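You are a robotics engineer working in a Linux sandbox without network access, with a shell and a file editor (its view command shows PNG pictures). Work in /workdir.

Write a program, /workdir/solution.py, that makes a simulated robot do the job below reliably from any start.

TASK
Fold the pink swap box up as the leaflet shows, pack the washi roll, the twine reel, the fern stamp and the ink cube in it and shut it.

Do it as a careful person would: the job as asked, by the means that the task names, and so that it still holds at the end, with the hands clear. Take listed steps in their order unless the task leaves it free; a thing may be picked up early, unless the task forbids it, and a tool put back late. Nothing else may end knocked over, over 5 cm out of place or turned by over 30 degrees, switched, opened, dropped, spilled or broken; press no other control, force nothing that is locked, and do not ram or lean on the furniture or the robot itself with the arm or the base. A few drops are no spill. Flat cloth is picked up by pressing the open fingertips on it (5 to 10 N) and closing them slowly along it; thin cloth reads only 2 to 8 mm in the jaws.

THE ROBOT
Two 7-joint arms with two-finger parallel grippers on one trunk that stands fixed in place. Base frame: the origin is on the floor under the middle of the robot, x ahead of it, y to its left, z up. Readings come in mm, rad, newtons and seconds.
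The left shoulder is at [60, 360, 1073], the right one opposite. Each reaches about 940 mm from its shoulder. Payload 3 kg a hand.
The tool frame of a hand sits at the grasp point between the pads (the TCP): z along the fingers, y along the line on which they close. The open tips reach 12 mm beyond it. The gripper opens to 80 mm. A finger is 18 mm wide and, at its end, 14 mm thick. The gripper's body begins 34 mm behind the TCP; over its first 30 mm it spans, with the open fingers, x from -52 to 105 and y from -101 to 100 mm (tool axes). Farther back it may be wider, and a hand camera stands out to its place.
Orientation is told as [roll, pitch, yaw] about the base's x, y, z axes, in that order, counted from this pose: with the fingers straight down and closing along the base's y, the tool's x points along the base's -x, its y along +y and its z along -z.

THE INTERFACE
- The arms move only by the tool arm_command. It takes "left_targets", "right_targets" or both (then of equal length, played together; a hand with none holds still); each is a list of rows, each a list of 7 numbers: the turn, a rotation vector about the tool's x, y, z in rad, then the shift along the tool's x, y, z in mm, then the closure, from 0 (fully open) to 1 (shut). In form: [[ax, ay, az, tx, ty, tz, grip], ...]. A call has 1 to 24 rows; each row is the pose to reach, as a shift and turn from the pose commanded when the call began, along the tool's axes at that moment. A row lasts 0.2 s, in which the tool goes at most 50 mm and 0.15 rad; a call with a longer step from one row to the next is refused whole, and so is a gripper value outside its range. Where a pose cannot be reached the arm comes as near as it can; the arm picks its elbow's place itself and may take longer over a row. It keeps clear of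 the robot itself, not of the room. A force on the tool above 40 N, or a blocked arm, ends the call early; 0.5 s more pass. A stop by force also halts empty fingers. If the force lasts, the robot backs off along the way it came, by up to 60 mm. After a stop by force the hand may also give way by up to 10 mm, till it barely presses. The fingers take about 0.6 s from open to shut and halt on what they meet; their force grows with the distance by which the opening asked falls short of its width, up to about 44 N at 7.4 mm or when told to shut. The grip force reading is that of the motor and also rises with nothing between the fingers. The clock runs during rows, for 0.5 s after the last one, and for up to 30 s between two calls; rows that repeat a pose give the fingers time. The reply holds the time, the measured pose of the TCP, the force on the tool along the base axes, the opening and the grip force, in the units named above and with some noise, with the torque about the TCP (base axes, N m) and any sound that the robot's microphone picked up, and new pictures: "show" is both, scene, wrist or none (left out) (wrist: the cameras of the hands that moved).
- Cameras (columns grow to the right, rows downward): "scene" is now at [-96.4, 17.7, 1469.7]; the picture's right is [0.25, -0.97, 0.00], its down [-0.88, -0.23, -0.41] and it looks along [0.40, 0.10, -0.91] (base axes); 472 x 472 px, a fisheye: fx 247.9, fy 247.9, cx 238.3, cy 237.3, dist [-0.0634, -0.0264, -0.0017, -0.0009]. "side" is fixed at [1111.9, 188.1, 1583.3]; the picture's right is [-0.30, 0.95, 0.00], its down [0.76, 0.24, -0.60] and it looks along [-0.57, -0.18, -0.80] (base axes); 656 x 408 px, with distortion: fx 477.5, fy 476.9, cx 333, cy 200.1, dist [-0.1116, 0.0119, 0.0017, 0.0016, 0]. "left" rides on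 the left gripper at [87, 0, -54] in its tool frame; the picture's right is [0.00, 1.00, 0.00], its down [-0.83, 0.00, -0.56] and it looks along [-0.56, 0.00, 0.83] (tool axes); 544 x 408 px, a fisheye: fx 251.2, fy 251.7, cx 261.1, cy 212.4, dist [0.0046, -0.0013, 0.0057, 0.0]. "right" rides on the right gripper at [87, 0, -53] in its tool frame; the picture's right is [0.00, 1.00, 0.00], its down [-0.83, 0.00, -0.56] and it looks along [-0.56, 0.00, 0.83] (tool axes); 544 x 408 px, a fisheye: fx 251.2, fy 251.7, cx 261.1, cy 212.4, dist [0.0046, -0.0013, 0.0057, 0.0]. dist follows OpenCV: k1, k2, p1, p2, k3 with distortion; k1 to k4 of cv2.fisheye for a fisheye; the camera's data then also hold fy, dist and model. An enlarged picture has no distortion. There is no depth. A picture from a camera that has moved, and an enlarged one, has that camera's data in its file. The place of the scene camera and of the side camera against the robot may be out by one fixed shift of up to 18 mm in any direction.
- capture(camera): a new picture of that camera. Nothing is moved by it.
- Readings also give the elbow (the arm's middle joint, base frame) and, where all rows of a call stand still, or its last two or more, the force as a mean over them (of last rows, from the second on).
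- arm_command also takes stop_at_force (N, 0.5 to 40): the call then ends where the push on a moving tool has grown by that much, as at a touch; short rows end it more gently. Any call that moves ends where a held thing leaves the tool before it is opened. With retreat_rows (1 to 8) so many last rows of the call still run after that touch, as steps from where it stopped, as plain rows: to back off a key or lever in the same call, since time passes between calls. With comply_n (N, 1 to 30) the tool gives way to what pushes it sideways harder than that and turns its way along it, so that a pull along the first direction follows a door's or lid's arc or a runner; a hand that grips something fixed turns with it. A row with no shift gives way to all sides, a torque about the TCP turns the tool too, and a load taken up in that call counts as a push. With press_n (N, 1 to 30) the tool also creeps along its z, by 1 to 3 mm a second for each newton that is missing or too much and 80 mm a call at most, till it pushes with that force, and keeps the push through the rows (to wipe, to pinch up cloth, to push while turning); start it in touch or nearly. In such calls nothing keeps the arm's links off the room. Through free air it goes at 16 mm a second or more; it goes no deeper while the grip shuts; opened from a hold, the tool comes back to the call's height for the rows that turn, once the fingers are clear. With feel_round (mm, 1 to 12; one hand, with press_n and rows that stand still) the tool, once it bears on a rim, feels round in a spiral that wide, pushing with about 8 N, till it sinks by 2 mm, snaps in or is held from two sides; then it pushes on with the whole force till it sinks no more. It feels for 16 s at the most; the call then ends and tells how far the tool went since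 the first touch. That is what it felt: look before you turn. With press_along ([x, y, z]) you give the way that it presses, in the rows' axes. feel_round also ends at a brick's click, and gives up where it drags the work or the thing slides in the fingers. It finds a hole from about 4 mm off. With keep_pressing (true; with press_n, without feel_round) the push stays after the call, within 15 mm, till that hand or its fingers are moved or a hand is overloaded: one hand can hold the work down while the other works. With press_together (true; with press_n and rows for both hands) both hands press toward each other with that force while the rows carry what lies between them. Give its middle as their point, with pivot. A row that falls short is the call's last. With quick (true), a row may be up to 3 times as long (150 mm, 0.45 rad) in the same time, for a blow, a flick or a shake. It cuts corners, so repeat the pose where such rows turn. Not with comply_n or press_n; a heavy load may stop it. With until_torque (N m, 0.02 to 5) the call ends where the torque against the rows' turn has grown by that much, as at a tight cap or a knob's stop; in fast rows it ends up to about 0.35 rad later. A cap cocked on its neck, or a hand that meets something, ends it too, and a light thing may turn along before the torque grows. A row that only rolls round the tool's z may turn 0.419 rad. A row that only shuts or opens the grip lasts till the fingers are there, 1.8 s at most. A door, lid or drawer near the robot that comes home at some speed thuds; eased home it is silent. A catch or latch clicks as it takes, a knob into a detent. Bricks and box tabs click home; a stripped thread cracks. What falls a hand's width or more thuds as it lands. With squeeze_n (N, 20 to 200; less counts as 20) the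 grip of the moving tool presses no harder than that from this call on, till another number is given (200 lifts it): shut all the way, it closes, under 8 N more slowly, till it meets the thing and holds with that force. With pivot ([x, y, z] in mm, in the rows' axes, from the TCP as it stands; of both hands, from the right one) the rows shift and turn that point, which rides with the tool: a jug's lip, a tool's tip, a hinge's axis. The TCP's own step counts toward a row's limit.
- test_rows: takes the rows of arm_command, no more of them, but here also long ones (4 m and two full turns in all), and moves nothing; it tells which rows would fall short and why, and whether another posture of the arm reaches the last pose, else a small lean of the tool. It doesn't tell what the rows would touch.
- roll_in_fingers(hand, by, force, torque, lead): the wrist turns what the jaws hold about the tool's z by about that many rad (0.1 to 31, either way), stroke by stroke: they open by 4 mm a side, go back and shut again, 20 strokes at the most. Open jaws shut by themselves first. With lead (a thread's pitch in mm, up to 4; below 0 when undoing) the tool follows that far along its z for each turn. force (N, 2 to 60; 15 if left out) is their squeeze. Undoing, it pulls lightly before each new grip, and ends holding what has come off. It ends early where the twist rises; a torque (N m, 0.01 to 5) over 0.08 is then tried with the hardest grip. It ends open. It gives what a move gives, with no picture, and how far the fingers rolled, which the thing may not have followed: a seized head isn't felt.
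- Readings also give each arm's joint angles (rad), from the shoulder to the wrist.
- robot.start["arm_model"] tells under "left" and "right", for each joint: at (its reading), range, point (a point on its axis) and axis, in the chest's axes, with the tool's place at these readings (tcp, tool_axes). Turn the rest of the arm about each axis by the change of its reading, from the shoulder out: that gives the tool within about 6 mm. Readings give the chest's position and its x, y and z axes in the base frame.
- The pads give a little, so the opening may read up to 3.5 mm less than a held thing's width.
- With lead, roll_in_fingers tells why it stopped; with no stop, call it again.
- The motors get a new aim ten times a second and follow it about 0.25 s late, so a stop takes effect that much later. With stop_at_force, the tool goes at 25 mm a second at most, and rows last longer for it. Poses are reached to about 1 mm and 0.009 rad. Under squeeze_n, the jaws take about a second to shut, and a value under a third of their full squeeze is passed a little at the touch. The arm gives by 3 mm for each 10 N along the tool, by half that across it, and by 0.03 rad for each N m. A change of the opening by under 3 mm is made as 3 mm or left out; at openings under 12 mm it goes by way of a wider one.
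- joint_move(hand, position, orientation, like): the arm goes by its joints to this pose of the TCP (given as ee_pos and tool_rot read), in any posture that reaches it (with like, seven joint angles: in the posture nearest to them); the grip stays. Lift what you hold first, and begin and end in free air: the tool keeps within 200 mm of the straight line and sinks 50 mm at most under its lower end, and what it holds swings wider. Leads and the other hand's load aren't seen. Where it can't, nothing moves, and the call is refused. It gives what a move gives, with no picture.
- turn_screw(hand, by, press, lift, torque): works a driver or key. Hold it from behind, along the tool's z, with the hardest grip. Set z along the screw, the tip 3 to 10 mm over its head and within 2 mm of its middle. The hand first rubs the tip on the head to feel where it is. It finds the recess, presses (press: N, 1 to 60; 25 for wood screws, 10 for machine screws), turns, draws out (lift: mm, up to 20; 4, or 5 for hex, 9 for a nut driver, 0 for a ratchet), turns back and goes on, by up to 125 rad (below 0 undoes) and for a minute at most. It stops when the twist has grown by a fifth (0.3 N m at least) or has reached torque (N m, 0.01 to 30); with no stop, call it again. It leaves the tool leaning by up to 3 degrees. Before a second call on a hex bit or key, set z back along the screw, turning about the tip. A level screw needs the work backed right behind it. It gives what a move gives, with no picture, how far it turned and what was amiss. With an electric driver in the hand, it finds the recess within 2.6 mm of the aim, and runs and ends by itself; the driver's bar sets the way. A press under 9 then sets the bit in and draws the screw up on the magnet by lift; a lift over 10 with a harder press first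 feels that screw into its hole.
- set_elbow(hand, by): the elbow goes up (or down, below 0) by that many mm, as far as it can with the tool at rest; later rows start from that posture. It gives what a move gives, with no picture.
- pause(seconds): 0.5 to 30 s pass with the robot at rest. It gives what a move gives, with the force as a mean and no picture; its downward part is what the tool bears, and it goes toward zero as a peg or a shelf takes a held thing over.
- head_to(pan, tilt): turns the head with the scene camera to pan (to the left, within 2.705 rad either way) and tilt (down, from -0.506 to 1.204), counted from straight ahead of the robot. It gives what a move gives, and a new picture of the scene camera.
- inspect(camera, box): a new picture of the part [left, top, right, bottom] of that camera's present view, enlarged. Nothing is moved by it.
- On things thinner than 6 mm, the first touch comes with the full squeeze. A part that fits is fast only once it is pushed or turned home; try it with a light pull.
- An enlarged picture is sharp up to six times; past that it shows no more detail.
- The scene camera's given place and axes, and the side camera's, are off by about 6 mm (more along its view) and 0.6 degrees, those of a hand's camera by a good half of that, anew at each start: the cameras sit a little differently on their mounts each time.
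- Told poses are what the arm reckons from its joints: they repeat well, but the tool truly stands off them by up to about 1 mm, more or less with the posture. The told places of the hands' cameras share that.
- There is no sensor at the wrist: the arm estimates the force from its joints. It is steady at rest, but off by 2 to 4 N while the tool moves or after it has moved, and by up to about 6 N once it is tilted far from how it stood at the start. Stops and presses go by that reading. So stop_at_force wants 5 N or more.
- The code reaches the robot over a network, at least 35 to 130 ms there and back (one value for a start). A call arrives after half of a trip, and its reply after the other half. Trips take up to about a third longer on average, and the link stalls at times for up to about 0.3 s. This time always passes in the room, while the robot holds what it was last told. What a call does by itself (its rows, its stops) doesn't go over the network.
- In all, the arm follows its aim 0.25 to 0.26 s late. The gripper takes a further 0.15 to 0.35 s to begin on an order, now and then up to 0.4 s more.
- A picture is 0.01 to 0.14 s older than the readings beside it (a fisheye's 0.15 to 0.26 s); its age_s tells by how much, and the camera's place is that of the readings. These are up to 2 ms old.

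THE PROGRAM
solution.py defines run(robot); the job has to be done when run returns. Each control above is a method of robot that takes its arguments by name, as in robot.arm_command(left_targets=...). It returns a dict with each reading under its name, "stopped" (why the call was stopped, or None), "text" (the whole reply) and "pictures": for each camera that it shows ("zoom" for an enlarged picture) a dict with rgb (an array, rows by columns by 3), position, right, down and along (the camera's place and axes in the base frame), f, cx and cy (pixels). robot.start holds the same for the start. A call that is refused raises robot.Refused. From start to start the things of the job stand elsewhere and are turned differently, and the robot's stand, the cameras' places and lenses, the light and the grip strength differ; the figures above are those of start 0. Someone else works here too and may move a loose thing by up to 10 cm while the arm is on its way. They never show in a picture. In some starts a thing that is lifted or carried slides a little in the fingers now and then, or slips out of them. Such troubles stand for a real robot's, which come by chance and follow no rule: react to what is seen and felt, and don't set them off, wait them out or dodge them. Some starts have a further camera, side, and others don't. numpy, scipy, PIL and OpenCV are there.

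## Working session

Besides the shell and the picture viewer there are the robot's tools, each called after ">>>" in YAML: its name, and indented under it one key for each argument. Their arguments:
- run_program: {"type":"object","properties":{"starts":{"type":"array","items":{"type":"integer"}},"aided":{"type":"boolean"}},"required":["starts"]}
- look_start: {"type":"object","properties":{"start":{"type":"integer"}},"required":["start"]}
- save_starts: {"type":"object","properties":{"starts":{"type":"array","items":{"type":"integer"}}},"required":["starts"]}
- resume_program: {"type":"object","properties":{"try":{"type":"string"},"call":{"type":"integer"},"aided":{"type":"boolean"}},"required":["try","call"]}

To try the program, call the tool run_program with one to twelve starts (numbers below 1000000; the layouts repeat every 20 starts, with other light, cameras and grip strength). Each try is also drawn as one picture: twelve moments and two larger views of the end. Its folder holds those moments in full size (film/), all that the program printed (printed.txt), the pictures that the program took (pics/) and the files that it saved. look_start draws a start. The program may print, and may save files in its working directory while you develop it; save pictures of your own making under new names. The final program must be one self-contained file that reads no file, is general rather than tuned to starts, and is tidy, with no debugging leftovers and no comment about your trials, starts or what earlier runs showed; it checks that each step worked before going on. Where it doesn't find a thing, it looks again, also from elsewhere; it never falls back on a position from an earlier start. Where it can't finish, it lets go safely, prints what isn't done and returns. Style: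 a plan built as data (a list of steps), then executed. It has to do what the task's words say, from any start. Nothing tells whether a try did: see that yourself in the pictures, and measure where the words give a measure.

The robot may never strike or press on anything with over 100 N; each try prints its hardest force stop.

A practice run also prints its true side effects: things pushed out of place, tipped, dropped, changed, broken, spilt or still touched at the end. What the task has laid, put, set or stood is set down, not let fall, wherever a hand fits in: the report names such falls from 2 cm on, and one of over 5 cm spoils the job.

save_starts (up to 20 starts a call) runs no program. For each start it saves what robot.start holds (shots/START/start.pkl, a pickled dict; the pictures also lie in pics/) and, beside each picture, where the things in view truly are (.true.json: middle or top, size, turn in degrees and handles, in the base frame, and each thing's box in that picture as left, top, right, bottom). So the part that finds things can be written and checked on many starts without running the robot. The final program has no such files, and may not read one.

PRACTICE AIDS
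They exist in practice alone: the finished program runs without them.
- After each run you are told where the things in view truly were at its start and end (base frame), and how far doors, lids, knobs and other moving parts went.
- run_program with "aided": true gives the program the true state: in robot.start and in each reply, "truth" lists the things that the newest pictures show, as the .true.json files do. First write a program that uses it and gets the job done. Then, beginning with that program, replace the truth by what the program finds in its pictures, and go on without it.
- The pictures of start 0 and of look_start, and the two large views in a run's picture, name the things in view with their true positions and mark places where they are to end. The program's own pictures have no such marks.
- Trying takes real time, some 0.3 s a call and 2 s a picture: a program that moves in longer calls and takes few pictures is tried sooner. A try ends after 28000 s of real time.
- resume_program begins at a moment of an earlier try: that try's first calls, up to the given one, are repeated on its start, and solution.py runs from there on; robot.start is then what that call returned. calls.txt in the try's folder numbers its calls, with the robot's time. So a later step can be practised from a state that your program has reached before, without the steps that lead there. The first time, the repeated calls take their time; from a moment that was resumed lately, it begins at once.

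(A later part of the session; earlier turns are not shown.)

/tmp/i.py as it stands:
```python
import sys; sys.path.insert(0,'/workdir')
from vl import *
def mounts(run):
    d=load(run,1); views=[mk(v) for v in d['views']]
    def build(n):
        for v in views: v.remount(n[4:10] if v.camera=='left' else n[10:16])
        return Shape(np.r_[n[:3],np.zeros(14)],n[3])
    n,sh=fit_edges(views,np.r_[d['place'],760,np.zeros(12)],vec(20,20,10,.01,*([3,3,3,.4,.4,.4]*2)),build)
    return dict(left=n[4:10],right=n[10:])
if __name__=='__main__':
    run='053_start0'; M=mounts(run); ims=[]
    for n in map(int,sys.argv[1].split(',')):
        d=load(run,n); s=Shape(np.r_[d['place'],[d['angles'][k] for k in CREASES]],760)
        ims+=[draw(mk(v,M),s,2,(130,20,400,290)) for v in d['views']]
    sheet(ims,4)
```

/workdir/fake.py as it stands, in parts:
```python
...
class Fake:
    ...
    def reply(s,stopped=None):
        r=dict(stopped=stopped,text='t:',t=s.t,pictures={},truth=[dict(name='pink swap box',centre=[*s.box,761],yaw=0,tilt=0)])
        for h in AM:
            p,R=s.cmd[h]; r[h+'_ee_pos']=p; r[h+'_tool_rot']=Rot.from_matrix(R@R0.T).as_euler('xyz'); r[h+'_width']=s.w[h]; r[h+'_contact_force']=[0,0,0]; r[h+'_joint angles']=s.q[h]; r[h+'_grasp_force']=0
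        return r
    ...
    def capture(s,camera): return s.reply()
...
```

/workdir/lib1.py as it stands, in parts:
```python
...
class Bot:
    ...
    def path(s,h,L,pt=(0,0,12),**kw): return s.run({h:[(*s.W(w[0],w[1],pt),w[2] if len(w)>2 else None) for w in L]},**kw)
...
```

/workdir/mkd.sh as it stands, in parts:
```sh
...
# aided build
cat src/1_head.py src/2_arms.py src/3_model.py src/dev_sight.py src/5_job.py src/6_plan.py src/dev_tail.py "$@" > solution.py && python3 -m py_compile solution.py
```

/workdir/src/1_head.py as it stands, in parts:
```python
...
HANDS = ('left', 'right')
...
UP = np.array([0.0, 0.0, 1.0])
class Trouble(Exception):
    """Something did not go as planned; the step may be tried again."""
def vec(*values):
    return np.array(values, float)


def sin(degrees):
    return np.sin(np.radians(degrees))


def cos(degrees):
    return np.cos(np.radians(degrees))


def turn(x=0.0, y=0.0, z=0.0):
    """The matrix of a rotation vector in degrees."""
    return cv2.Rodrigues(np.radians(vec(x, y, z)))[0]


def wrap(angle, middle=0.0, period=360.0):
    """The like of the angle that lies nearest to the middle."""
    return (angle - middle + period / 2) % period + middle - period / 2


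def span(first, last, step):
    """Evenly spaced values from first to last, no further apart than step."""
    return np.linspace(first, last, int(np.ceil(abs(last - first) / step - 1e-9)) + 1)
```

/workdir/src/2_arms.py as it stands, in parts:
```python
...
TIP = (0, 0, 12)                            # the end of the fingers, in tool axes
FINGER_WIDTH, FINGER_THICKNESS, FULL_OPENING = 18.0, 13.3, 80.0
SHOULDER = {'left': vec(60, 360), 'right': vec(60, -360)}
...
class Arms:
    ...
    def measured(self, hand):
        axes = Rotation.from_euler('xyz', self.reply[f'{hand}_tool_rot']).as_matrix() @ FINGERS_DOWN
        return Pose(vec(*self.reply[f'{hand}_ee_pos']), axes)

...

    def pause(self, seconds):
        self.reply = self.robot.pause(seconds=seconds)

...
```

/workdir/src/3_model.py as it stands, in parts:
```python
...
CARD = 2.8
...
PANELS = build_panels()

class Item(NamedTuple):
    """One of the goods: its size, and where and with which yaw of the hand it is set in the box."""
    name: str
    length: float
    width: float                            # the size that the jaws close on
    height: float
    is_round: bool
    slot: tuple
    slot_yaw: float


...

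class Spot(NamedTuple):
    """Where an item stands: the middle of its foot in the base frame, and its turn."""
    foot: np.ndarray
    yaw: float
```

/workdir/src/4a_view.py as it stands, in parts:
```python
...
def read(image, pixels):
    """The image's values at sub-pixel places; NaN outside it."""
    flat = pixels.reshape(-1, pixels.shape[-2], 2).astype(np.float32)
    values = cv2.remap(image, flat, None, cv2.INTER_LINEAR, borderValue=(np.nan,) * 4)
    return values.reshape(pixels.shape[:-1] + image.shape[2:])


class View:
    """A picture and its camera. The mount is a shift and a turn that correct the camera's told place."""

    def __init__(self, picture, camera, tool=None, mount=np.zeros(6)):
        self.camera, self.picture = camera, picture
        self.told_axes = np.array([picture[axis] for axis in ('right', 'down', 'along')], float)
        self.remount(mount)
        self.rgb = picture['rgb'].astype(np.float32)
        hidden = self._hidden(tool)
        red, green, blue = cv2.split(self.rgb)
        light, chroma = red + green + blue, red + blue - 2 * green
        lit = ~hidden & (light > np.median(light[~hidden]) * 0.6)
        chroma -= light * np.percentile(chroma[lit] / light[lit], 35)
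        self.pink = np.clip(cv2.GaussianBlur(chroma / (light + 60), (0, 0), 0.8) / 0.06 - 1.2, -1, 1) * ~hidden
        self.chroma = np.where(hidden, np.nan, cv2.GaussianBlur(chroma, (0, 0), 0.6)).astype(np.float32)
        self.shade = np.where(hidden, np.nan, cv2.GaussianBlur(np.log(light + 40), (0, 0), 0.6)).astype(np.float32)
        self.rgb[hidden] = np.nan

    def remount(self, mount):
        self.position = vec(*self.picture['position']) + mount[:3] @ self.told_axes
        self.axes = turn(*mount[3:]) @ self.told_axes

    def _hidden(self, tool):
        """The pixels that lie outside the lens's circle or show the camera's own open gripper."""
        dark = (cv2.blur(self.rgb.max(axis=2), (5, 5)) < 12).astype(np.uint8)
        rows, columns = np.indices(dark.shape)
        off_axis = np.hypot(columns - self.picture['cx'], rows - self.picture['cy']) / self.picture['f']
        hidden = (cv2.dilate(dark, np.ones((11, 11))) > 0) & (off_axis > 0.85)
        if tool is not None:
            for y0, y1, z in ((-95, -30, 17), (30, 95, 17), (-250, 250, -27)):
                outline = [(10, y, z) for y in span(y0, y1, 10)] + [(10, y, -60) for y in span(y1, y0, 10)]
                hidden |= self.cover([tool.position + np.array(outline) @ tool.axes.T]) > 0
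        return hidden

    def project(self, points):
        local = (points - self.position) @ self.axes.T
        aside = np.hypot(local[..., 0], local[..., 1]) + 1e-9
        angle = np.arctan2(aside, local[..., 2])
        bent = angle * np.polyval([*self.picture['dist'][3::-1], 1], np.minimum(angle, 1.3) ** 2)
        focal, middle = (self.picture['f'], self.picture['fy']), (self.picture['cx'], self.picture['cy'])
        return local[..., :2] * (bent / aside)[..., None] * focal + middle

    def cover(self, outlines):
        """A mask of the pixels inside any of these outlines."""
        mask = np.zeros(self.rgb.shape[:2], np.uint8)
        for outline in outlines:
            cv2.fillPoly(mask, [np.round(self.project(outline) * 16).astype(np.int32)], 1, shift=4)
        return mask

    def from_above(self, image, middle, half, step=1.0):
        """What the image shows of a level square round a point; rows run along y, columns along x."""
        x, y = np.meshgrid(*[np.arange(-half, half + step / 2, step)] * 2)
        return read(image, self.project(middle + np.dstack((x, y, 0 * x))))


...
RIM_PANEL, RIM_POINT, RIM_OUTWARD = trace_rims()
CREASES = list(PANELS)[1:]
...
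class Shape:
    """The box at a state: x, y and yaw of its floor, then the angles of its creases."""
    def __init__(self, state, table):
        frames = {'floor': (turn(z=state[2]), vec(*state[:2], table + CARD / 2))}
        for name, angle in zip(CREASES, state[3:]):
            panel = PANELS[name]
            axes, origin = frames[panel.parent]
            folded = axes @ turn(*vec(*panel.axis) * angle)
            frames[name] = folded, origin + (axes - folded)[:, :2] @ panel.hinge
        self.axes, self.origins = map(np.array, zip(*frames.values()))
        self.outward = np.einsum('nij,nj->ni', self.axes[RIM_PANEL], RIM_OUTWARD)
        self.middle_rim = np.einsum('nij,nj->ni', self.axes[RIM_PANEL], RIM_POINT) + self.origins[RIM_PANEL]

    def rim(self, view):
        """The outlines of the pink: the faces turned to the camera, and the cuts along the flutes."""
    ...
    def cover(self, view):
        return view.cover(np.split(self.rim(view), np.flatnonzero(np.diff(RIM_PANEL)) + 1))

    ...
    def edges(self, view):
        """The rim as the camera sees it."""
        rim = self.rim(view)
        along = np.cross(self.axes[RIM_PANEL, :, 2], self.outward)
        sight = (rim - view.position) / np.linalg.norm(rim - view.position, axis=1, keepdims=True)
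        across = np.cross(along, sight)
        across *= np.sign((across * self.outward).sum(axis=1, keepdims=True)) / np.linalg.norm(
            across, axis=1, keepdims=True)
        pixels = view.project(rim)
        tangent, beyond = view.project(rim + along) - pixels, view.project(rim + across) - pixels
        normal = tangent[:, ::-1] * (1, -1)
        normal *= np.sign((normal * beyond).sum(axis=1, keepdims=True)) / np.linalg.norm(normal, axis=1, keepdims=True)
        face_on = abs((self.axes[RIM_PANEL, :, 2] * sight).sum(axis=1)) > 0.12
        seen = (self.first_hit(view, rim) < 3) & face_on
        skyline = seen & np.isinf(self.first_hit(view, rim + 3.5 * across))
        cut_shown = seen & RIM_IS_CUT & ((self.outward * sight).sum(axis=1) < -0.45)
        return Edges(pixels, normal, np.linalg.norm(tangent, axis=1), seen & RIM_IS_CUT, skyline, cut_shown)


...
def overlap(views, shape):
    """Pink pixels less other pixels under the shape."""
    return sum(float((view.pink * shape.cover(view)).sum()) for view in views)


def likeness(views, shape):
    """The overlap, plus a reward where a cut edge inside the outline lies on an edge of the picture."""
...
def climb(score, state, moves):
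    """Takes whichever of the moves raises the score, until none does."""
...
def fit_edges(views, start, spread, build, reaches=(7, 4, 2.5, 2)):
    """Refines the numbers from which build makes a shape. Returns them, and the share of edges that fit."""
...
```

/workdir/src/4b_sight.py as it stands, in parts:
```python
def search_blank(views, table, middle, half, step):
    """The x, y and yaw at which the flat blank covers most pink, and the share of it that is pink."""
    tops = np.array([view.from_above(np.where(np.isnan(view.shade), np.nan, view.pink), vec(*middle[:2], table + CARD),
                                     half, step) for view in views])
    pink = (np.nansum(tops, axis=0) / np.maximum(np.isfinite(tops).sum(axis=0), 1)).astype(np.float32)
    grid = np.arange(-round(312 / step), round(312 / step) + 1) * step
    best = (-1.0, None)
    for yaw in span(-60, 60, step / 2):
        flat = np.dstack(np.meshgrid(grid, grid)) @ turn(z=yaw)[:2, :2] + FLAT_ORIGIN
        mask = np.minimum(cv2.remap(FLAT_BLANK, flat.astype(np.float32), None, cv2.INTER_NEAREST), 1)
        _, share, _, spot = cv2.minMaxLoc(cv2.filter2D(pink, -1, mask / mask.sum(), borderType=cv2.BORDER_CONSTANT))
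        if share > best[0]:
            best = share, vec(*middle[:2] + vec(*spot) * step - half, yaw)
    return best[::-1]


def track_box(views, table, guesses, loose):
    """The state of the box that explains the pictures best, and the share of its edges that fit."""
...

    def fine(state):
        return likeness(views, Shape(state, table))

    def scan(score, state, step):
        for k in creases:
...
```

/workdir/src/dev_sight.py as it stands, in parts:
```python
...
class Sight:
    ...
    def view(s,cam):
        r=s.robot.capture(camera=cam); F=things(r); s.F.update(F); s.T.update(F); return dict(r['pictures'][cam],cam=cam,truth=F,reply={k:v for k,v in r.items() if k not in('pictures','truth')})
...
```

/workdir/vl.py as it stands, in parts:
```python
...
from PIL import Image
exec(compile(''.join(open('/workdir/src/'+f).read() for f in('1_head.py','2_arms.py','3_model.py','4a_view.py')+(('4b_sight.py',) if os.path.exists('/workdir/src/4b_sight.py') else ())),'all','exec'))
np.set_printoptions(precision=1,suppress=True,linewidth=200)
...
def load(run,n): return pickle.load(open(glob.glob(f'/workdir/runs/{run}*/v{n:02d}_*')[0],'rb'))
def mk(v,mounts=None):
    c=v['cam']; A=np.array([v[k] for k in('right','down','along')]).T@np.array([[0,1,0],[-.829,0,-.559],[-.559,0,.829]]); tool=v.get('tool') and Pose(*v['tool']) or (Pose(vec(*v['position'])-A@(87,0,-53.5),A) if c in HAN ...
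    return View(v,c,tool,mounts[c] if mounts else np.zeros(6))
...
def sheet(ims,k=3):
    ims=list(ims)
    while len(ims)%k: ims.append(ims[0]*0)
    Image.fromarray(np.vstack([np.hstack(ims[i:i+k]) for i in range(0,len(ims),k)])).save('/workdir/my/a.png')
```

View /workdir/my/a.png

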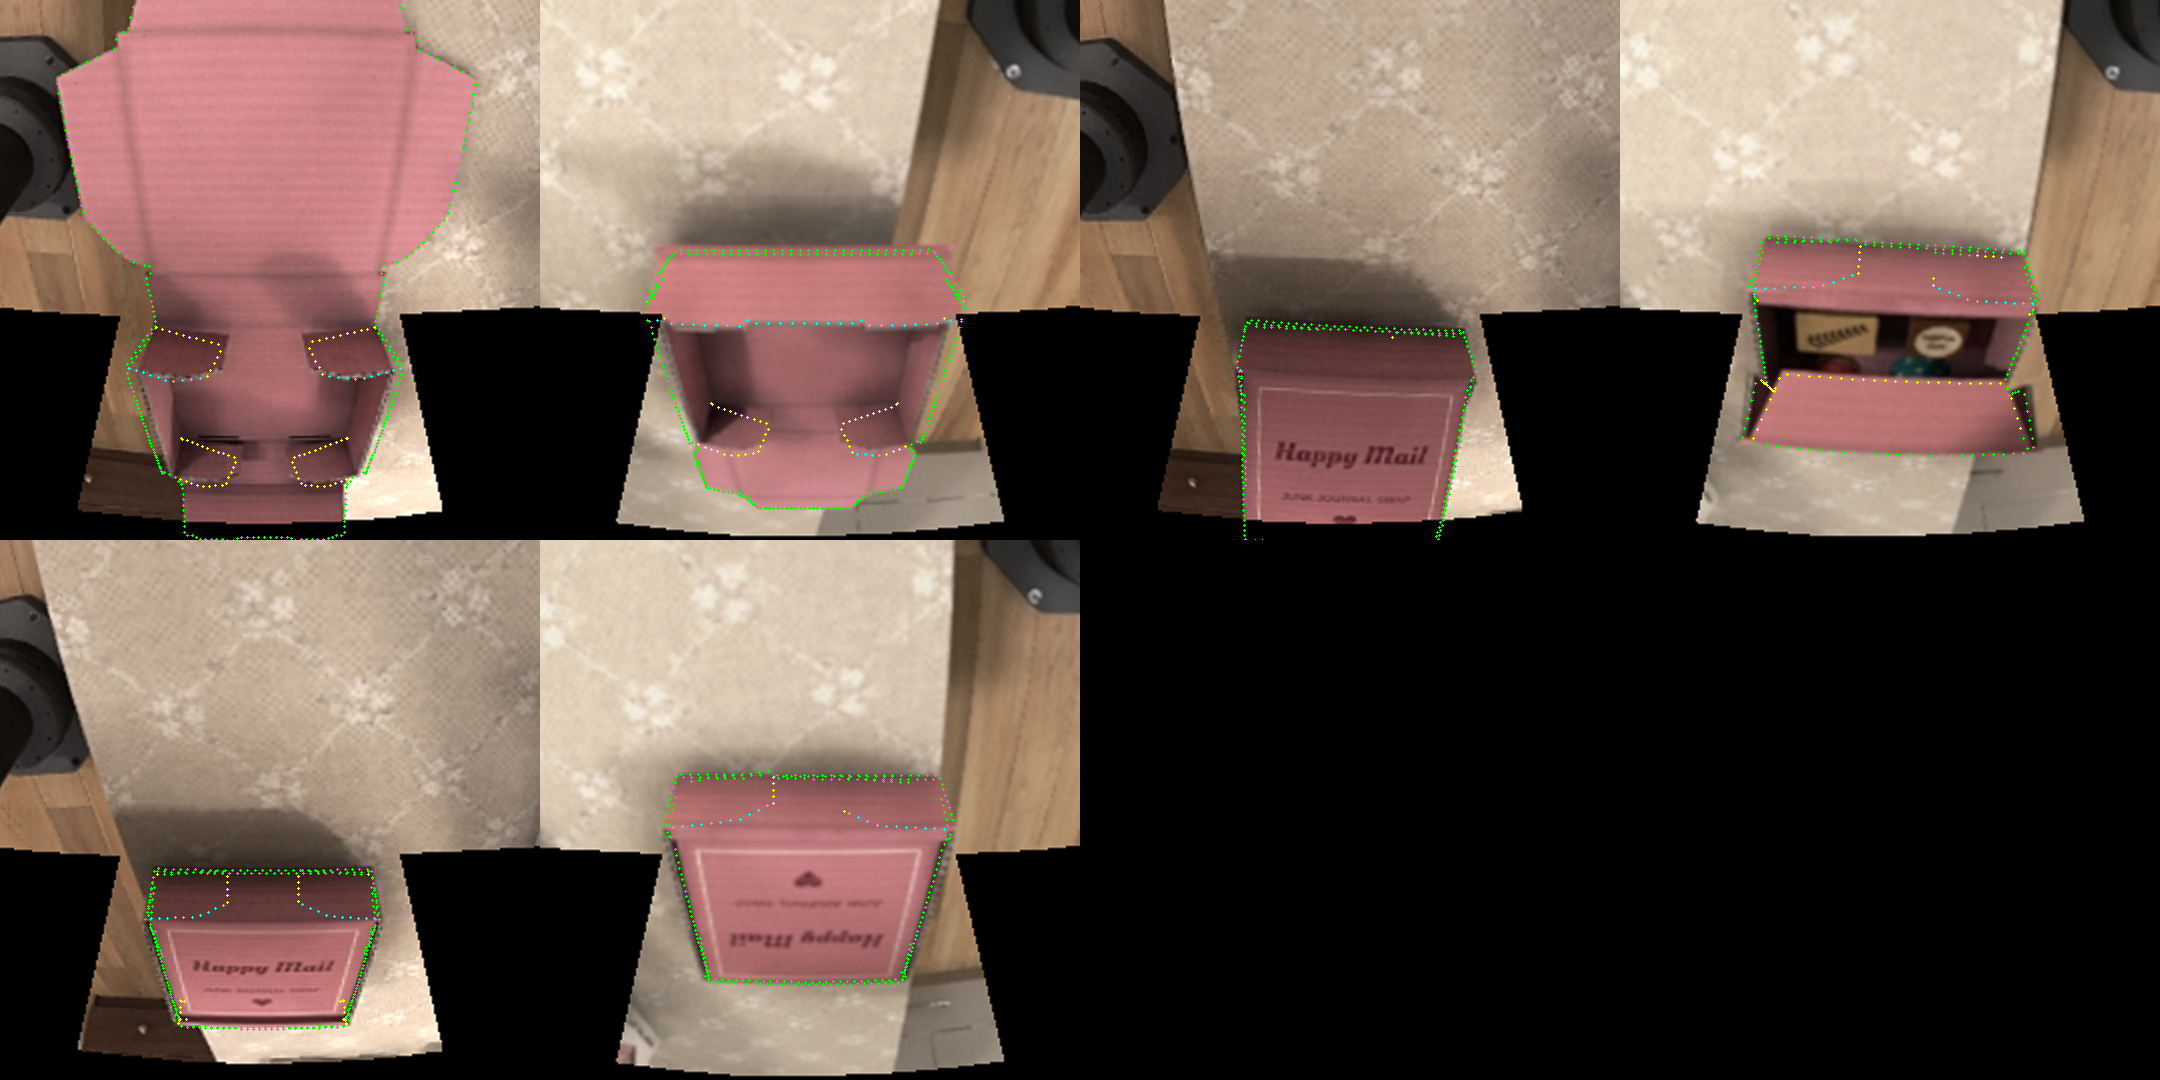

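```bash
cd /workdir; python3 - <<'E'
p='src/3_model.py'; s=open(p).read()
i=s.index('class Item(NamedTuple)'); j=s.index('class Spot')
s=s[:i]+'''class Looks(NamedTuple):
    """Colours as the logarithms of red, green and blue, counted from those of the tray."""
    side: tuple
    top: tuple
    marks: tuple = ()                       # ellipses on the top: half axes, turn and colour


class Item(NamedTuple):
    """One of the goods: its size and looks, and where and with which yaw of the hand it is set in the box."""
    name: str
    length: float
    width: float                            # the size that the jaws close on
    height: float
    period: float                           # the least turn that leaves it as it was; 0 for a round thing
    looks: Looks
    slot: tuple
    slot_yaw: float


WHITE, GREY, BOX_PINK = (0.05, 0.08, 0.05), (-0.8, -0.8, -0.8), (-0.15, -0.6, -0.45)
ITEMS = (
    Item('washi roll', 45, 45, 20, 0,
         Looks((-1.4, -0.8, -0.8), (-0.7, -0.2, -0.15), ((16, 16, 0, WHITE), (14, 14, 0, GREY))), (-28, 37), 155),
    Item('twine reel', 36, 36, 30, 0,
         Looks((-0.7, -1.4, -1.35), (0.0, -0.2, -0.48)), (29, 38), 25),
    Item('fern stamp', 47.5, 33.5, 22, 180,
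         Looks((-0.55, -0.8, -1.1), (0.16, 0.05, -0.18), ((22, 6.5, 31, (-0.4, -0.5, -0.7)),)), (29, -23), 180),
    Item('ink cube', 33, 33, 21, 90,
         Looks((-0.9, -1.2, -1.4), (-0.58, -0.9, -1.15), ((13.5, 13.5, 0, WHITE),)), (-30, -23), 180),
)
FOOT = 3.5                                  # the goods stand about this high: on the tray or on the card
TRAY_HALF, GOODS_HALF = 85.0, 40.0          # from the tray's middle to its rim and to the rows of goods


'''+s[j:]
open(p,'w').write(s)

p='src/4a_view.py'; s=open(p).read()
s=s.replace('''        bent = angle * np.polyval([*self.picture['dist'][3::-1], 1], np.minimum(angle, 1.3) ** 2)
        focal, middle = (self.picture['f'], self.picture['fy']), (self.picture['cx'], self.picture['cy'])
''','''        if self.picture.get('model') == 'fisheye':
            bent = angle * np.polyval([*self.picture['dist'][3::-1], 1], np.minimum(angle, 1.3) ** 2)
        else:
            bent = np.tan(np.minimum(angle, 1.3))
        focal = self.picture['f'], self.picture.get('fy', self.picture['f'])
        middle = self.picture['cx'], self.picture['cy']
''')
s=s.replace('''        self.axes, self.origins = map(np.array, zip(*frames.values()))
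''','''        self.axes, self.origins = map(np.array, zip(*frames.values()))
        angles = dict(zip(CREASES, state[3:]))
        self.covered = np.array([name.endswith('ear') and angles[name.split()[1] + ' wall'] > 75
                                 for name in PANELS])[RIM_PANEL]
''')
s=s.replace("& face_on\n","& face_on & ~self.covered\n")
open(p,'w').write(s)
E
cat > src/4c_goods.py <<'E'
# ---------------------------------------------------------------------------------------------- the goods in pictures

TINTS = np.array([[2.5, -2.5, 0], [0, -2.5, 2.5], [1 / 3, 1 / 3, 1 / 3]], np.float32).T
TEMPLATE_HALF = 54


def distance_to(item, yaw, points):
    """How far points that are counted from an item's middle lie outside its outline."""
    if not item.period:
        return np.linalg.norm(points, axis=-1) - item.width / 2
    return (abs(points @ turn(z=yaw)[:2, :2]) - (item.length / 2, item.width / 2)).max(axis=-1)


def paint_item(item, yaw, step, ground, slant):
    """An item in a top view that is true at the height of its top; there its foot is shifted by slant."""
    points = np.dstack(np.meshgrid(*[np.arange(-TEMPLATE_HALF, TEMPLATE_HALF + step / 2, step)] * 2))
    body = np.min([distance_to(item, yaw, points - share * slant) + share * 0.08 * item.width
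                   for share in span(0, 1, 0.2)], axis=0)
    layers = [(body, item.looks.side), (distance_to(item, yaw, points), item.looks.top)]
    for a, b, angle, colour in item.looks.marks:
        layers.append((b * (np.linalg.norm(points @ turn(z=yaw + angle)[:2, :2] / (a, b), axis=2) - 1), colour))
    picture = np.zeros(3) + ground
    for distance, colour in layers:
        picture = picture + np.clip(0.5 - distance / 2, 0, 1)[..., None] * (colour - picture)
    return (picture @ TINTS).astype(np.float32), (body < 5).astype(np.float32)


def match_item(view, item, top, half, step, yaws, ground, slant=np.zeros(2)):
    """The best fit of an item round a point at the height of its top: its score up to 1, place and yaw."""
    image = np.log(view.from_above(view.rgb, top, half + TEMPLATE_HALF, step) + 20) @ TINTS
    unseen = np.isnan(image[..., 0])
    image[unseen] = 0
    best = -1.0, top, 0.0
    for yaw in yaws:
        template, mask = paint_item(item, yaw, step, ground, slant)
        mask /= mask.sum()
        template -= np.tensordot(mask, template)
        mean, square, common = (sum(cv2.matchTemplate(values[..., k], weights[..., k], cv2.TM_CCORR) ** power
                                    for k in range(3))
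                                for values, weights, power in ((image, np.dstack([mask] * 3), 2),
                                                               (image ** 2, np.dstack([mask] * 3), 1),
                                                               (image, template * mask[..., None], 1)))
        score = 2 * common / (square - mean + np.tensordot(mask, template ** 2).sum())
        score[cv2.matchTemplate(unseen.astype(np.float32), mask, cv2.TM_CCORR) > 0.08] = -1
        _, value, _, spot = cv2.minMaxLoc(score)
        if value > best[0]:
            best = value, top + vec(*vec(*spot) * step - half, 0), yaw
    return best


def find_item(view, item, table, middle, half):
    """Where an item stands within half of a point of the table, and the score of that fit."""
    height = table + FOOT + item.height
    results = []
    for ground in ((0, 0, 0), BOX_PINK):
        yaws = np.arange(0, item.period or 1, 15)
        _, top, yaw = match_item(view, item, vec(*middle[:2], height), 2 * round(half / 2), 2, yaws, ground)
        for reach, step, turns in ((14, 1, yaws), (3, 0.5, span(-9, 9, 1.5) if item.period else yaws)):
            slant = (view.position - top)[:2] * item.height / (view.position[2] - table - FOOT)
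            score, top, yaw = match_item(view, item, top, reach, step, turns + yaw * (step < 1), ground, slant)
        results.append((score, Spot(top - item.height * UP, yaw)))
    return max(results, key=lambda result: result[0])


E
sed -i "s/+(('4b_sight.py',) if os.path.exists('\/workdir\/src\/4b_sight.py') else ())/+('4c_goods.py','4b_sight.py')/" vl.py
cat > /tmp/k.py <<'E'
import sys; sys.path.insert(0,'/workdir'); sys.path.insert(0,'/tmp')
from vl import *
from i import mounts
for run in ['053_start0']+[f'054_start{k}' for k in (111,103,105)]:
    M=mounts(run)
    for f in sorted(glob.glob(f'runs/{run}/v*')):
        n=int(f.split('/v')[1][:2])
        if not('item' in f or 'tray' in f or (run[2]=='3' and n in(19,25))): continue
        d=pickle.load(open(f,'rb'))
        for v0 in d['views'][-1 if 'item' in f else 0:]:
            v=mk(v0,M); T=v0['truth']; o=[]; t0=time.time()
            for it in ITEMS:
                mid=d['place'] if 'box' in f else v.position+v.axes[2]*150
                sc,sp=find_item(v,it,760,mid,70 if 'box' in f else 160)
                t=T.get(it.name)
                o.append('%s %.2f '%(it.name[0],sc)+('(%.1f %.1f %.0f)'%(*(sp.foot[:2]-t['centre'][:2]),wrap(sp.yaw-t['yaw'],0,it.period) if it.period else 0) if t else '-'))
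            print(run[-3:],f.split('/')[-1][1:-4],v.camera[0],*o,'%.1fs'%(time.time()-t0))
E
python3 /tmp/k.py
```

```text
rt0 02_tray r w 0.88 (-1.8 -0.3 0) t 0.82 (-2.3 -0.8 0) f 0.87 (-2.3 0.7 0) i 0.81 (-2.8 0.2 -2) 3.0s
rt0 18_item_washi r w 0.86 (-2.1 0.0 0) t 0.70 (-4.6 0.0 0) f 0.45 (50.9 -92.5 87) i 0.38 (72.4 -15.0 34) 3.1s
rt0 19_box l w 0.55 (0.0 0.0 0) t 0.41 (-107.0 422.0 0) f 0.42 (-47.0 307.5 -26) i 0.36 (-24.5 397.0 6) 2.8s
rt0 19_box r w 0.78 (-0.5 -3.0 0) t 0.41 (-107.0 354.5 0) f 0.33 (-47.5 290.0 -90) i 0.33 (-29.0 356.0 -22) 3.0s
rt0 20_item_twine r w 0.33 (117.6 -409.0 0) t 0.72 (-1.9 -0.5 0) f 0.44 (1.6 -11.5 -39) i 0.47 (16.6 66.5 4) 3.3s
rt0 22_item_fern r w 0.21 (42.4 -328.4 0) t 0.40 (-15.1 -315.9 0) f 0.73 (-2.6 1.1 -2) i 0.86 (-3.6 0.6 0) 3.3s
rt0 24_item_ink r w 0.21 (26.1 -399.8 0) t 0.45 (-29.4 -385.3 0) f 0.33 (-18.9 -327.3 -34) i 0.81 (-2.9 -0.3 0) 2.9s
rt0 25_box l w 0.49 (0.3 -1.0 0) t 0.67 (-1.7 5.0 0) f 0.63 (-1.2 2.5 -3) i 0.50 (-1.2 1.5 44) 2.8s
rt0 25_box r w 0.71 (-0.2 -1.5 0) t 0.72 (-1.2 -2.5 0) f 0.48 (-1.2 0.0 3) i 0.47 (-1.7 -3.5 -8) 2.7s
111 02_tray r w 0.89 (0.1 -0.0 0) t 0.59 (1.1 -0.0 0) f 0.84 (0.1 -0.5 0) i 0.78 (1.1 -0.0 0) 2.8s
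111 04_item_washi r w 0.84 (-0.7 -1.5 0) t 0.70 (-2.7 -0.5 0) f 0.46 (32.3 -103.5 87) i 0.25 (119.3 21.5 -4) 2.7s
111 05_item_twine r w 0.33 (46.6 -413.3 0) t 0.72 (-1.4 0.7 0) f 0.83 (-1.4 -1.3 -2) i 0.26 (48.6 95.7 36) 2.7s
111 06_item_fern r w 0.23 (-114.9 -347.1 0) t 0.36 (-62.4 -302.1 0) f 0.75 (-0.4 1.4 -2) i 0.86 (-0.4 -0.1 0) 2.7s
111 07_item_ink r w 0.21 (-39.3 -384.4 0) t 0.48 (-90.3 -368.4 0) f 0.44 (-77.8 -307.9 -28) i 0.77 (-0.3 -0.4 -2) 2.7s
103 02_tray r w 0.90 (-0.5 -0.3 0) t 0.44 (-86.5 -85.8 0) f 0.87 (-0.0 0.7 1) i 0.52 (-90.0 -4.8 12) 2.7s
103 04_item_washi r w 0.87 (0.1 0.2 0) t 0.37 (-84.9 -83.8 0) f 0.72 (0.1 1.2 -2) i 0.34 (-89.4 -3.3 8) 2.8s
103 05_item_washi r w 0.85 (0.2 0.3 0) t 0.41 (14.2 329.8 0) f 0.28 (-2.8 342.3 28) i 0.28 (-93.8 323.8 1) 2.8s
103 06_item_washi r w 0.85 (-0.4 0.0 0) t 0.41 (14.6 330.5 0) f 0.28 (-2.9 342.5 26) i 0.28 (-93.4 324.0 10) 2.8s
105 02_tray r w 0.91 (1.4 -0.2 0) t 0.86 (0.9 -0.2 0) f 0.82 (0.9 1.3 0) i 0.82 (0.4 1.3 0) 2.8s
105 04_item_washi r w 0.88 (0.3 -0.5 0) t 0.35 (-38.7 -112.0 0) f 0.64 (0.3 1.5 -1) i 0.31 (-79.7 -41.0 20) 2.8s
105 05_item_washi r w 0.85 (-0.3 -0.7 0) t 0.31 (-38.3 316.3 0) f 0.28 (0.7 438.8 11) i 0.28 (-76.8 385.3 -4) 2.8s
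105 06_item_twine r w 0.34 (-13.0 -390.4 0) t 0.71 (-0.5 2.6 0) f 0.67 (0.5 2.6 -1) i 0.78 (-0.5 1.6 -1) 2.7s
105 07_item_fern r w 0.25 (59.7 -410.0 0) t 0.39 (-62.8 -452.5 0) f 0.74 (0.7 0.5 -1) i 0.78 (-0.8 -0.5 0) 2.6s
105 08_item_ink r w 0.22 (80.6 -423.1 0) t 0.42 (16.6 -411.1 0) f 0.25 (-28.4 -227.6 16) i 0.81 (0.1 -0.6 0) 2.6s
```

```bash
cd /workdir; python3 - <<'E'
p='src/4c_goods.py'; s=open(p).read()
i=s.index('def paint_item'); 
s=s[:i]+'''def paint_item(item, yaw, step, ground, eye):
    """An item and a margin of ground as seen from eye, drawn on the plane of its top, and their mask."""
    points = np.dstack(np.meshgrid(*[np.arange(-TEMPLATE_HALF, TEMPLATE_HALF + step / 2, step)] * 2))
    body = np.min([distance_to(item, yaw, points + (points - eye[:2]) * depth / eye[2])
                   for depth in span(0, item.height, 4)], axis=0)
    layers = [(body, item.looks.side), (distance_to(item, yaw, points), item.looks.top)]
    for a, b, angle, colour in item.looks.marks:
        layers.append((b * (np.linalg.norm(points @ turn(z=yaw + angle)[:2, :2] / (a, b), axis=2) - 1), colour))
    picture = np.zeros(3) + ground
    for distance, colour in layers:
        picture = picture + np.clip(0.5 - distance / 2, 0, 1)[..., None] * (colour - picture)
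    return (picture @ TINTS).astype(np.float32), (body < 5).astype(np.float32)


def match_item(view, item, top, half, step, yaws, ground):
    """The best fit of an item round a point at the height of its top: its score up to 1, place and yaw."""
    image = np.log(view.from_above(view.rgb, top, half + TEMPLATE_HALF, step) + 20) @ TINTS
    unseen = np.isnan(image[..., 0])
    image[unseen] = 0
    best = -1.0, top, 0.0

    def sums(values, weights):
        return cv2.matchTemplate(values.astype(np.float32), weights, cv2.TM_CCORR)

    for yaw in yaws:
        template, mask = paint_item(item, yaw, step, ground, view.position - top)
        mask /= mask.sum()
        template -= np.tensordot(mask, template)
        variance = sums((image ** 2).sum(axis=2), mask) - sum(sums(image[..., k], mask) ** 2 for k in range(3))
        score = 2 * sums(image, template * mask[..., None]) / (variance + np.tensordot(mask, template ** 2).sum())
        score[sums(unseen, mask) > 0.08] = -1
        _, value, _, spot = cv2.minMaxLoc(score)
        if value > best[0]:
            best = value, top + vec(*vec(*spot) * step - half, 0), yaw
    return best


def find_item(view, item, table, middle, half, ground=(0, 0, 0)):
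    """Where an item stands within about half of a point of the table, and the score of that fit."""
    tiles = np.arange(-(half // 64), half // 64 + 1) * 64
    yaws = np.arange(0, item.period or 1, 15)
    _, top, yaw = max((match_item(view, item, vec(middle[0] + x, middle[1] + y, table + FOOT + item.height),
                                  36, 2, yaws, ground) for x in tiles for y in tiles), key=lambda fit: fit[0])
    yaws = yaw + span(-12, 12, 1.5) if item.period else yaws
    score, top, yaw = match_item(view, item, top, 5, 0.5, yaws, ground)
    return score, Spot(top - item.height * UP, yaw)


'''
open(p,'w').write(s)
E
sed -i "s/70 if 'box' in f else 160)/64 if 'box' in f else 128,BOX_PINK if 'box' in f else (0,0,0))/" /tmp/k.py
python3 /tmp/k.py | sed -E 's/\([-0-9.]*[0-9]{2}\.[0-9] [^)]*\)/X/g; s/\([-0-9.]* [-0-9]*[0-9]{2}\.[0-9] [^)]*\)/X/g'
cat > /tmp/l.py <<'E'
import sys; sys.path.insert(0,'/workdir'); sys.path.insert(0,'/tmp')
from vl import *
from i import mounts
ims=[]
for run,n,k in (('053_start0',20,1),('054_start111',5,1),('054_start105',6,1),('053_start0',22,2),('054_start105',7,2)):
    d=load(run,n); v0=d['views'][-1]; v=mk(v0,mounts(run)); it=ITEMS[k]; t=v0['truth'][it.name]; top=vec(*t['centre'][:2],764+it.height)
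    ims.append(np.nan_to_num(v.from_above(v.rgb,top,54,.5)).astype(np.uint8))
    a,m=paint_item(it,t['yaw'],.5,(0,0,0),v.position-top); ims.append(np.clip(np.exp(a@np.linalg.inv(TINTS))*(215,205,190)-20,0,255).astype(np.uint8))
sheet(ims[::2]+ims[1::2],5)
E
python3 /tmp/l.py
```

```text
rt0 02_tray r w 0.86 (-0.8 -0.3 0) t 0.79 (-1.8 -0.8 0) f 0.85 (-1.8 0.7 0) i 0.78 (-2.3 -0.3 -2) 4.5s
rt0 18_item_washi r w 0.87 (-2.1 0.0 0) t 0.83 (-2.1 0.5 0) f 0.42 X i 0.34 X 4.7s
rt0 19_box l w 0.52 (-0.5 -0.5 0) t 0.41 X f 0.41 X i 0.34 X 2.7s
rt0 19_box r w 0.77 (-1.0 -2.0 0) t 0.42 X f 0.35 X i 0.31 X 2.7s
rt0 20_item_twine r w 0.34 X t 0.80 (-0.9 -1.5 0) f 0.84 (-0.9 -0.5 -3) i 0.55 X 4.9s
rt0 22_item_fern r w 0.22 X t 0.30 X f 0.78 (-2.6 0.6 -2) i 0.86 (-3.6 0.6 0) 5.0s
rt0 24_item_ink r w 0.21 X t 0.47 X f 0.48 X i 0.81 (-2.9 -0.3 0) 4.9s
rt0 25_box l w 0.47 (0.3 -1.5 0) t 0.66 (-1.2 5.0 0) f 0.63 (-1.2 2.5 -3) i 0.49 (-0.7 1.5 -26) 2.6s
rt0 25_box r w 0.71 (-0.7 -0.5 0) t 0.72 (-1.2 -2.5 0) f 0.47 (-1.2 0.0 3) i 0.46 (-1.7 -3.5 -8) 2.6s
111 02_tray r w 0.88 (0.6 -0.0 0) t 0.80 (1.1 0.5 0) f 0.82 (0.6 -0.5 0) i 0.76 (1.6 -0.5 0) 4.9s
111 04_item_washi r w 0.85 (-0.7 -1.5 0) t 0.83 (0.3 -0.5 0) f 0.44 X i 0.37 X 5.0s
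111 05_item_twine r w 0.34 X t 0.80 (-0.9 -0.8 0) f 0.83 (-1.4 -1.8 -2) i 0.48 X 4.9s
111 06_item_fern r w 0.28 X t 0.35 X f 0.80 (-0.9 -0.1 -2) i 0.86 (-0.4 -0.1 0) 5.0s
111 07_item_ink r w 0.32 X t 0.49 X f 0.52 X i 0.77 (-0.3 -0.4 -2) 4.9s
103 02_tray r w 0.89 (0.5 0.2 0) t 0.78 (-3.5 0.2 0) f 0.86 (0.5 0.2 -0) i 0.50 X 4.9s
103 04_item_washi r w 0.89 (-0.4 0.2 0) t 0.37 X f 0.75 (-0.4 1.2 -0) i 0.29 (-5.4 -9.3 -36) 4.8s
103 05_item_washi r w 0.81 (-0.3 0.3 0) t 0.40 X f 0.28 X i 0.23 X 5.0s
103 06_item_washi r w 0.80 (-0.4 0.0 0) t 0.41 X f 0.30 X i 0.23 X 4.9s
105 02_tray r w 0.91 (1.4 -0.2 0) t 0.82 (1.4 -0.2 0) f 0.82 (1.4 0.8 0) i 0.80 (0.9 0.8 0) 4.5s
105 04_item_washi r w 0.88 (0.3 -0.5 0) t 0.34 X f 0.67 (-0.2 1.0 -1) i 0.25 X 4.9s
105 05_item_washi r w 0.77 (-0.3 -0.7 0) t 0.35 X f 0.24 X i 0.25 X 4.6s
105 06_item_twine r w 0.35 X t 0.80 (-0.5 0.6 0) f 0.70 (-0.0 2.1 -1) i 0.79 (-1.0 1.1 -1) 5.2s
105 07_item_fern r w 0.26 X t 0.47 X f 0.79 (0.2 0.5 -1) i 0.78 (-0.8 -0.5 0) 4.8s
105 08_item_ink r w 0.29 X t 0.46 X f 0.50 X i 0.82 (0.1 -0.6 0) 4.9s
```

View /workdir/my/a.png

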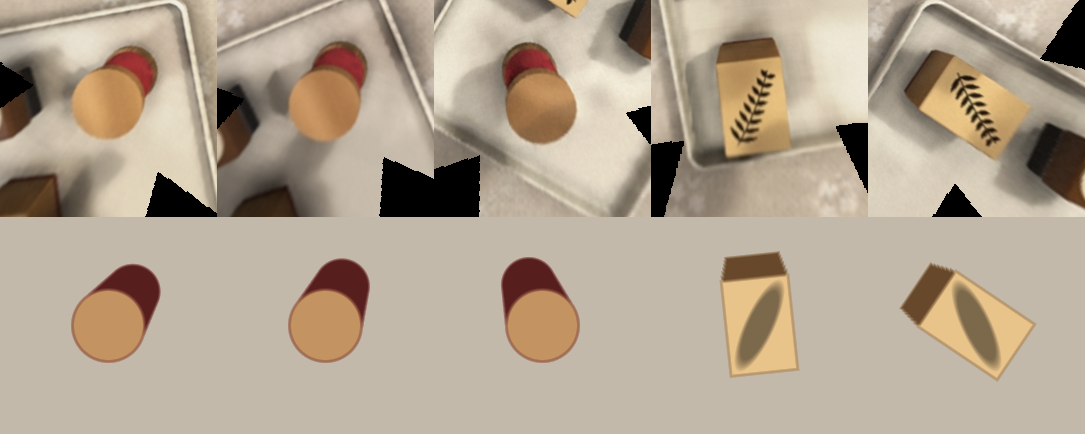

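```bash
cd /workdir; python3 - <<'E'
p='src/4c_goods.py'; s=open(p).read()
s=s.replace("layers = [(body, item.looks.side)","layers = [(body + 1, item.looks.side)")
open(p,'w').write(s)

p='src/4a_view.py'; s=open(p).read()
s=s.replace('''    def __init__(self, picture, camera, tool=None, mount=np.zeros(6)):
        self.camera, self.picture = camera, picture
''','''    def __init__(self, picture, camera, mount, blinds=()):
        self.camera, self.picture = camera, picture
''')
s=s.replace("hidden = self._hidden(tool)\n","self.hidden = hidden = self._unlit() | (self.cover(blinds) > 0)\n")
i=s.index('    def _hidden'); j=s.index('    def project')
s=s[:i]+'''    def _unlit(self):
        """The pixels that lie outside the lens's circle."""
        dark = (cv2.blur(self.rgb.max(axis=2), (5, 5)) < 12).astype(np.uint8)
        rows, columns = np.indices(dark.shape)
        off_axis = np.hypot(columns - self.picture['cx'], rows - self.picture['cy']) / self.picture['f']
        return (cv2.dilate(dark, np.ones((11, 11))) > 0) & (off_axis > 0.85)

'''+s[j:]
s=s.replace('''class View:
    """A picture and its camera. The mount is a shift and a turn that correct the camera's told place."""
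''','''def gripper_blinds(tool):
    """Outlines of what an open gripper hides from its own camera."""
    return [tool.position + np.array([(10, y, z) for y in span(y0, y1, 10)]
                                     + [(10, y, -60) for y in span(y1, y0, 10)]) @ tool.axes.T
            for y0, y1, z in ((-95, -30, 17), (30, 95, 17), (-250, 250, -27))]


def arm_blinds(tool, elbow, picture):
    """Discs that cover a hand and its forearm in a picture from afar."""
    balls = [(tool.position + tool.axes @ point, radius) for point, radius in (
        ((0, -46, -12), 30), ((0, 46, -12), 30), ((0, -60, -70), 55), ((0, 60, -70), 55), ((80, 0, -65), 45),
        ((0, 0, -80), 65), ((0, 0, -130), 65), ((0, 0, -170), 70))]
    wrist = tool.position - WRIST * tool.axes[:, 2]
    balls += [(point, 85) for point in np.linspace(wrist, elbow, 12)]
    ring = np.outer(cos(span(0, 360, 20)), picture['right']) + np.outer(sin(span(0, 360, 20)), picture['down'])
    return [point + radius * ring for point, radius in balls]


class View:
    """A picture and its camera.

    The mount is a shift and a turn that correct the camera's told place. The blinds outline what the robot hides.
    """
''')
open(p,'w').write(s)

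p='src/2_arms.py'; s=open(p).read()
s=s.replace("FINGER_WIDTH, FINGER_THICKNESS,","WRIST = 207.0                               # from the grasp point back to the wrist's joint\nFINGER_WIDTH, FINGER_THICKNESS,",1)
s=s.replace('''    def pause(self, seconds):''','''    def elbow(self, hand):
        return vec(*self.reply[f'{hand}_elbow'])

    def pause(self, seconds):''')
open(p,'w').write(s)

p='src/4b_sight.py'; s=open(p).read()
s=s.replace("view.from_above(np.where(np.isnan(view.shade), np.nan, view.pink), vec(*middle[:2], table + CARD),\n                                     half, step) for view in views])",
"view.from_above(np.where(view.hidden, np.nan, view.pink), vec(*middle[:2], table + CARD), half, step)\n                     for view in views])")
s=s.replace('''    def fine(state):
        return likeness(views, Shape(state, table))
''','''    def fine(state):
        doubt = min(np.minimum(abs(state - guess)[creases], 30).sum() for guess in guesses)
        return likeness(views, Shape(state, table)) - 3 * doubt
''')
s+='''

def find_edge(views, table, place):
    """A point and the yaw of the table's near edge: the line of strongest colour step before the blank."""
    half = 330
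    middle, offsets = vec(place[0] - 250, place[1] - 40, table), np.arange(-half, half + 1)
    total, count = np.zeros((2, len(offsets), len(offsets)), np.float32)
    for view in views:
        top = np.log(view.from_above(view.rgb, middle, half) + 20)
        step = np.tanh(2 * np.linalg.norm(np.roll(top, -2, axis=1) - np.roll(top, 2, axis=1), axis=2))
        card = cv2.dilate((view.from_above(view.pink, middle, half) > 0).astype(np.uint8), np.ones((11, 11)))
        usable = np.isfinite(step) & (card == 0) & (middle[0] + offsets < view.position[0] - 10)
        total += np.where(usable, step, 0)
        count += usable
    best = 0.0, None, None
    for yaw in span(-12, 12, 0.25):
        shear = np.array([[1, np.tan(np.radians(yaw)), -half * np.tan(np.radians(yaw))], [0, 1, 0]])
        sums, counts = (cv2.warpAffine(image, shear, image.shape).sum(axis=0) for image in (total, count))
        line = np.convolve(sums / (counts + 150), (1, 2, 3, 2, 1), 'same') / 9 * (abs(offsets) < 160)
        if line.max() > best[0]:
            best = line.max(), middle[:2] + (offsets[line.argmax()], 0), yaw
    if best[0] < 0.25:
        raise Trouble("the table's edge is not to be seen")
    return best[1:]


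# ---------------------------------------------------------------------------------------------- what is known

CAMERAS = HANDS + ('scene',)
USUAL_TABLE_HEIGHT = 750.0                  # only where the search begins
GOOD_MATCH = 0.62


class Sight:
    """What the cameras have told of the table, the box and the goods."""

    def __init__(self, robot, arms):
        self.robot, self.arms = robot, arms
        self.mounts = dict.fromkeys(CAMERAS, np.zeros(6))
        self.window = None                  # the part of the scene camera's picture that is enlarged
        self.last_scene = None
        self.table = USUAL_TABLE_HEIGHT
        self.edge_point = self.edge_yaw = self.tray_end = None
        self.place = None                   # x, y and yaw of the box's floor
        self.angles = dict.fromkeys(CREASES, 0.0)
        self.spots = {}

    def edge_at(self, y):
        return self.edge_point[0] - (y - self.edge_point[1]) * np.tan(np.radians(self.edge_yaw))

    def view(self, camera):
        if camera in HANDS:
            picture = self.robot.capture(camera=camera)['pictures'][camera]
            blinds = gripper_blinds(self.arms.measured(camera))
        else:
            picture = self.robot.inspect(camera=camera, box=self.window)['pictures']['zoom']
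            blinds = [disc for hand in HANDS
                      for disc in arm_blinds(self.arms.measured(hand), self.arms.elbow(hand), picture)]
        return View(picture, camera, self.mounts[camera], blinds)

    def spot_blank(self):
        """Finds the blank roughly, turning the head as needed, and picks the window round the work."""
        for pan, tilt in ((0.2, 0.95), (0.7, 0.95), (-0.4, 0.95), (0.2, 0.6)):
            view = View(self.robot.head_to(pan=pan, tilt=tilt)['pictures']['scene'], 'scene', np.zeros(6))
            place, share = search_blank([view], self.table, (650, 0), 700, 5)
            if share > 0.2:
                break
        else:
            raise Trouble('the pink blank is not to be seen')
        self.place = place
        corners = view.project(np.array([(place[0] + x, y, self.table) for x in (-290, 170)
                                         for y in (min(place[1], 60) - 200, max(place[1], 200) + 340)]))
        self.window = [int(v) for corner in (corners.min(axis=0), corners.max(axis=0))
                       for v in np.clip(corner, 0, view.rgb.shape[1::-1])]

    def calibrate(self, views, table_is_felt=False):
        """Fits the blank's place, the table's height and the cameras' mounts to views of the flat blank."""
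        def build(numbers):
            self.mounts = dict(zip(CAMERAS, numbers[4:].reshape(-1, 6)))
            for view in views:
                view.remount(self.mounts[view.camera])
            return Shape(np.r_[numbers[:3], np.zeros(len(CREASES))], numbers[3])

        numbers = np.r_[self.place, self.table, np.concatenate(list(self.mounts.values()))]
        spread = np.r_[20, 20, 10, 0.01 if table_is_felt else 20, [3, 3, 3, 0.4, 0.4, 0.4] * 2, 12, 12, 12, 1, 1, 1]
        if not table_is_felt:
            close = [view for view in views if view.camera in HANDS]
            numbers[:3], _ = search_blank(close, self.table, self.place, 450, 3)
            unit = np.eye(len(numbers))
            moves = [unit[k] * size for size in (6, 2) for k in range(4)]
            numbers = climb(lambda trial: overlap(close, build(trial)), numbers, moves)
            moves = [unit[k] * size for size in (6, 2) for k in (-6, -5, -4)]
            numbers = climb(lambda trial: overlap([v for v in views if v not in close], build(trial)), numbers, moves)
        numbers, shares = fit_edges(views, numbers, spread, build)
        if min(shares) < 0.5:
            raise Trouble('the pictures do not agree on where the blank lies')
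        self.place, self.table = numbers[:3], numbers[3]
        self.edge_point, self.edge_yaw = find_edge([view for view in views if view.camera in HANDS],
                                                   self.table, self.place)
        self.last_scene = views[-1]

    def find_box(self, loose, expected):
        """Updates the box's place and the loose creases; expected holds the angles that were aimed at."""
        views = [self.view(camera) for camera in CAMERAS]
        guesses = [np.r_[self.place, list(angles.values())] for angles in (self.angles, self.angles | expected)]
        state, self.fit = track_box(views, self.table, guesses, loose)
        self.place, self.angles = state[:3], dict(zip(CREASES, state[3:]))
        self.last_scene = views[-1]

    def check_box_stayed(self):
        """Makes sure that no pink has turned up where the last look showed none."""
        before, now = self.last_scene, self.view('scene')
        possible = cv2.dilate(((before.pink > -0.3) | before.hidden).astype(np.uint8), np.ones((9, 9)))
        self.stray = cv2.erode(((now.pink > 0.6) & (possible == 0)).astype(np.uint8), np.ones((2, 2))).sum()
        if self.stray > 200:
            raise Trouble('the box has been moved')

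    def find_goods(self, view, items, middle, half, ground=(0, 0, 0), least=GOOD_MATCH):
        """Notes where these items stand, as far as the view shows them. Returns the names of those found."""
        fits = {item.name: find_item(view, item, self.table, middle, half, ground) for item in items}
        found = {name: spot for name, (score, spot) in fits.items() if score > least}
        self.spots.update(found)
        return set(found)
'''
open(p,'w').write(s)
E
grep -n "elbow" runs/053_start0/printed.txt | head -2; python3 - <<'E'
import pickle
d=pickle.load(open('/workdir/shots/0/start.pkl','rb')); print([k for k in d])
E
python3 -V; grep -h "left the tool" -B4 runs/054*/trace.txt | cut -c1-170 | head -12
```

```text
['stopped', 'text', 't', 'left_ee_pos', 'left_tool_rot', 'left_contact_force', 'left_wrist_torque', 'left_width', 'left_grasp_force', 'left_joint angles', 'left_elbow', 'right_ee_pos', 'right_tool_rot', 'right_contact_force', 'right_wrist_torque', 'right_width', 'right_grasp_force', 'right_joint angles', 'right_elbow', 'chest position', 'chest axes', 'head pan, tilt', 'pictures', 'arm_model']
Python 3.13.15
60.4 pack:766 r [ -65.3 -339.5   47.9] F[ 0.8  2.1 -0.2] w61.0 
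62.4 pack:767 r [ -66.  -339.7   13. ] F[0.1 0.8 0.5] w61.0 
64.8 pack:769 r [ -66.  -339.7   13. ] F[1.  1.1 0.1] w43.2 
66.0 pack:775 r [ -66.3 -341.3   69. ] F[ 1.2 -0.2 -1.7] w43.2 
69.6 pack:776 r [-27.   36.4  69. ] F[ 1.1 -0.5 -0.3] w37.0 stopped in row 14 (right hand): the held thing left the tool; the comm
```

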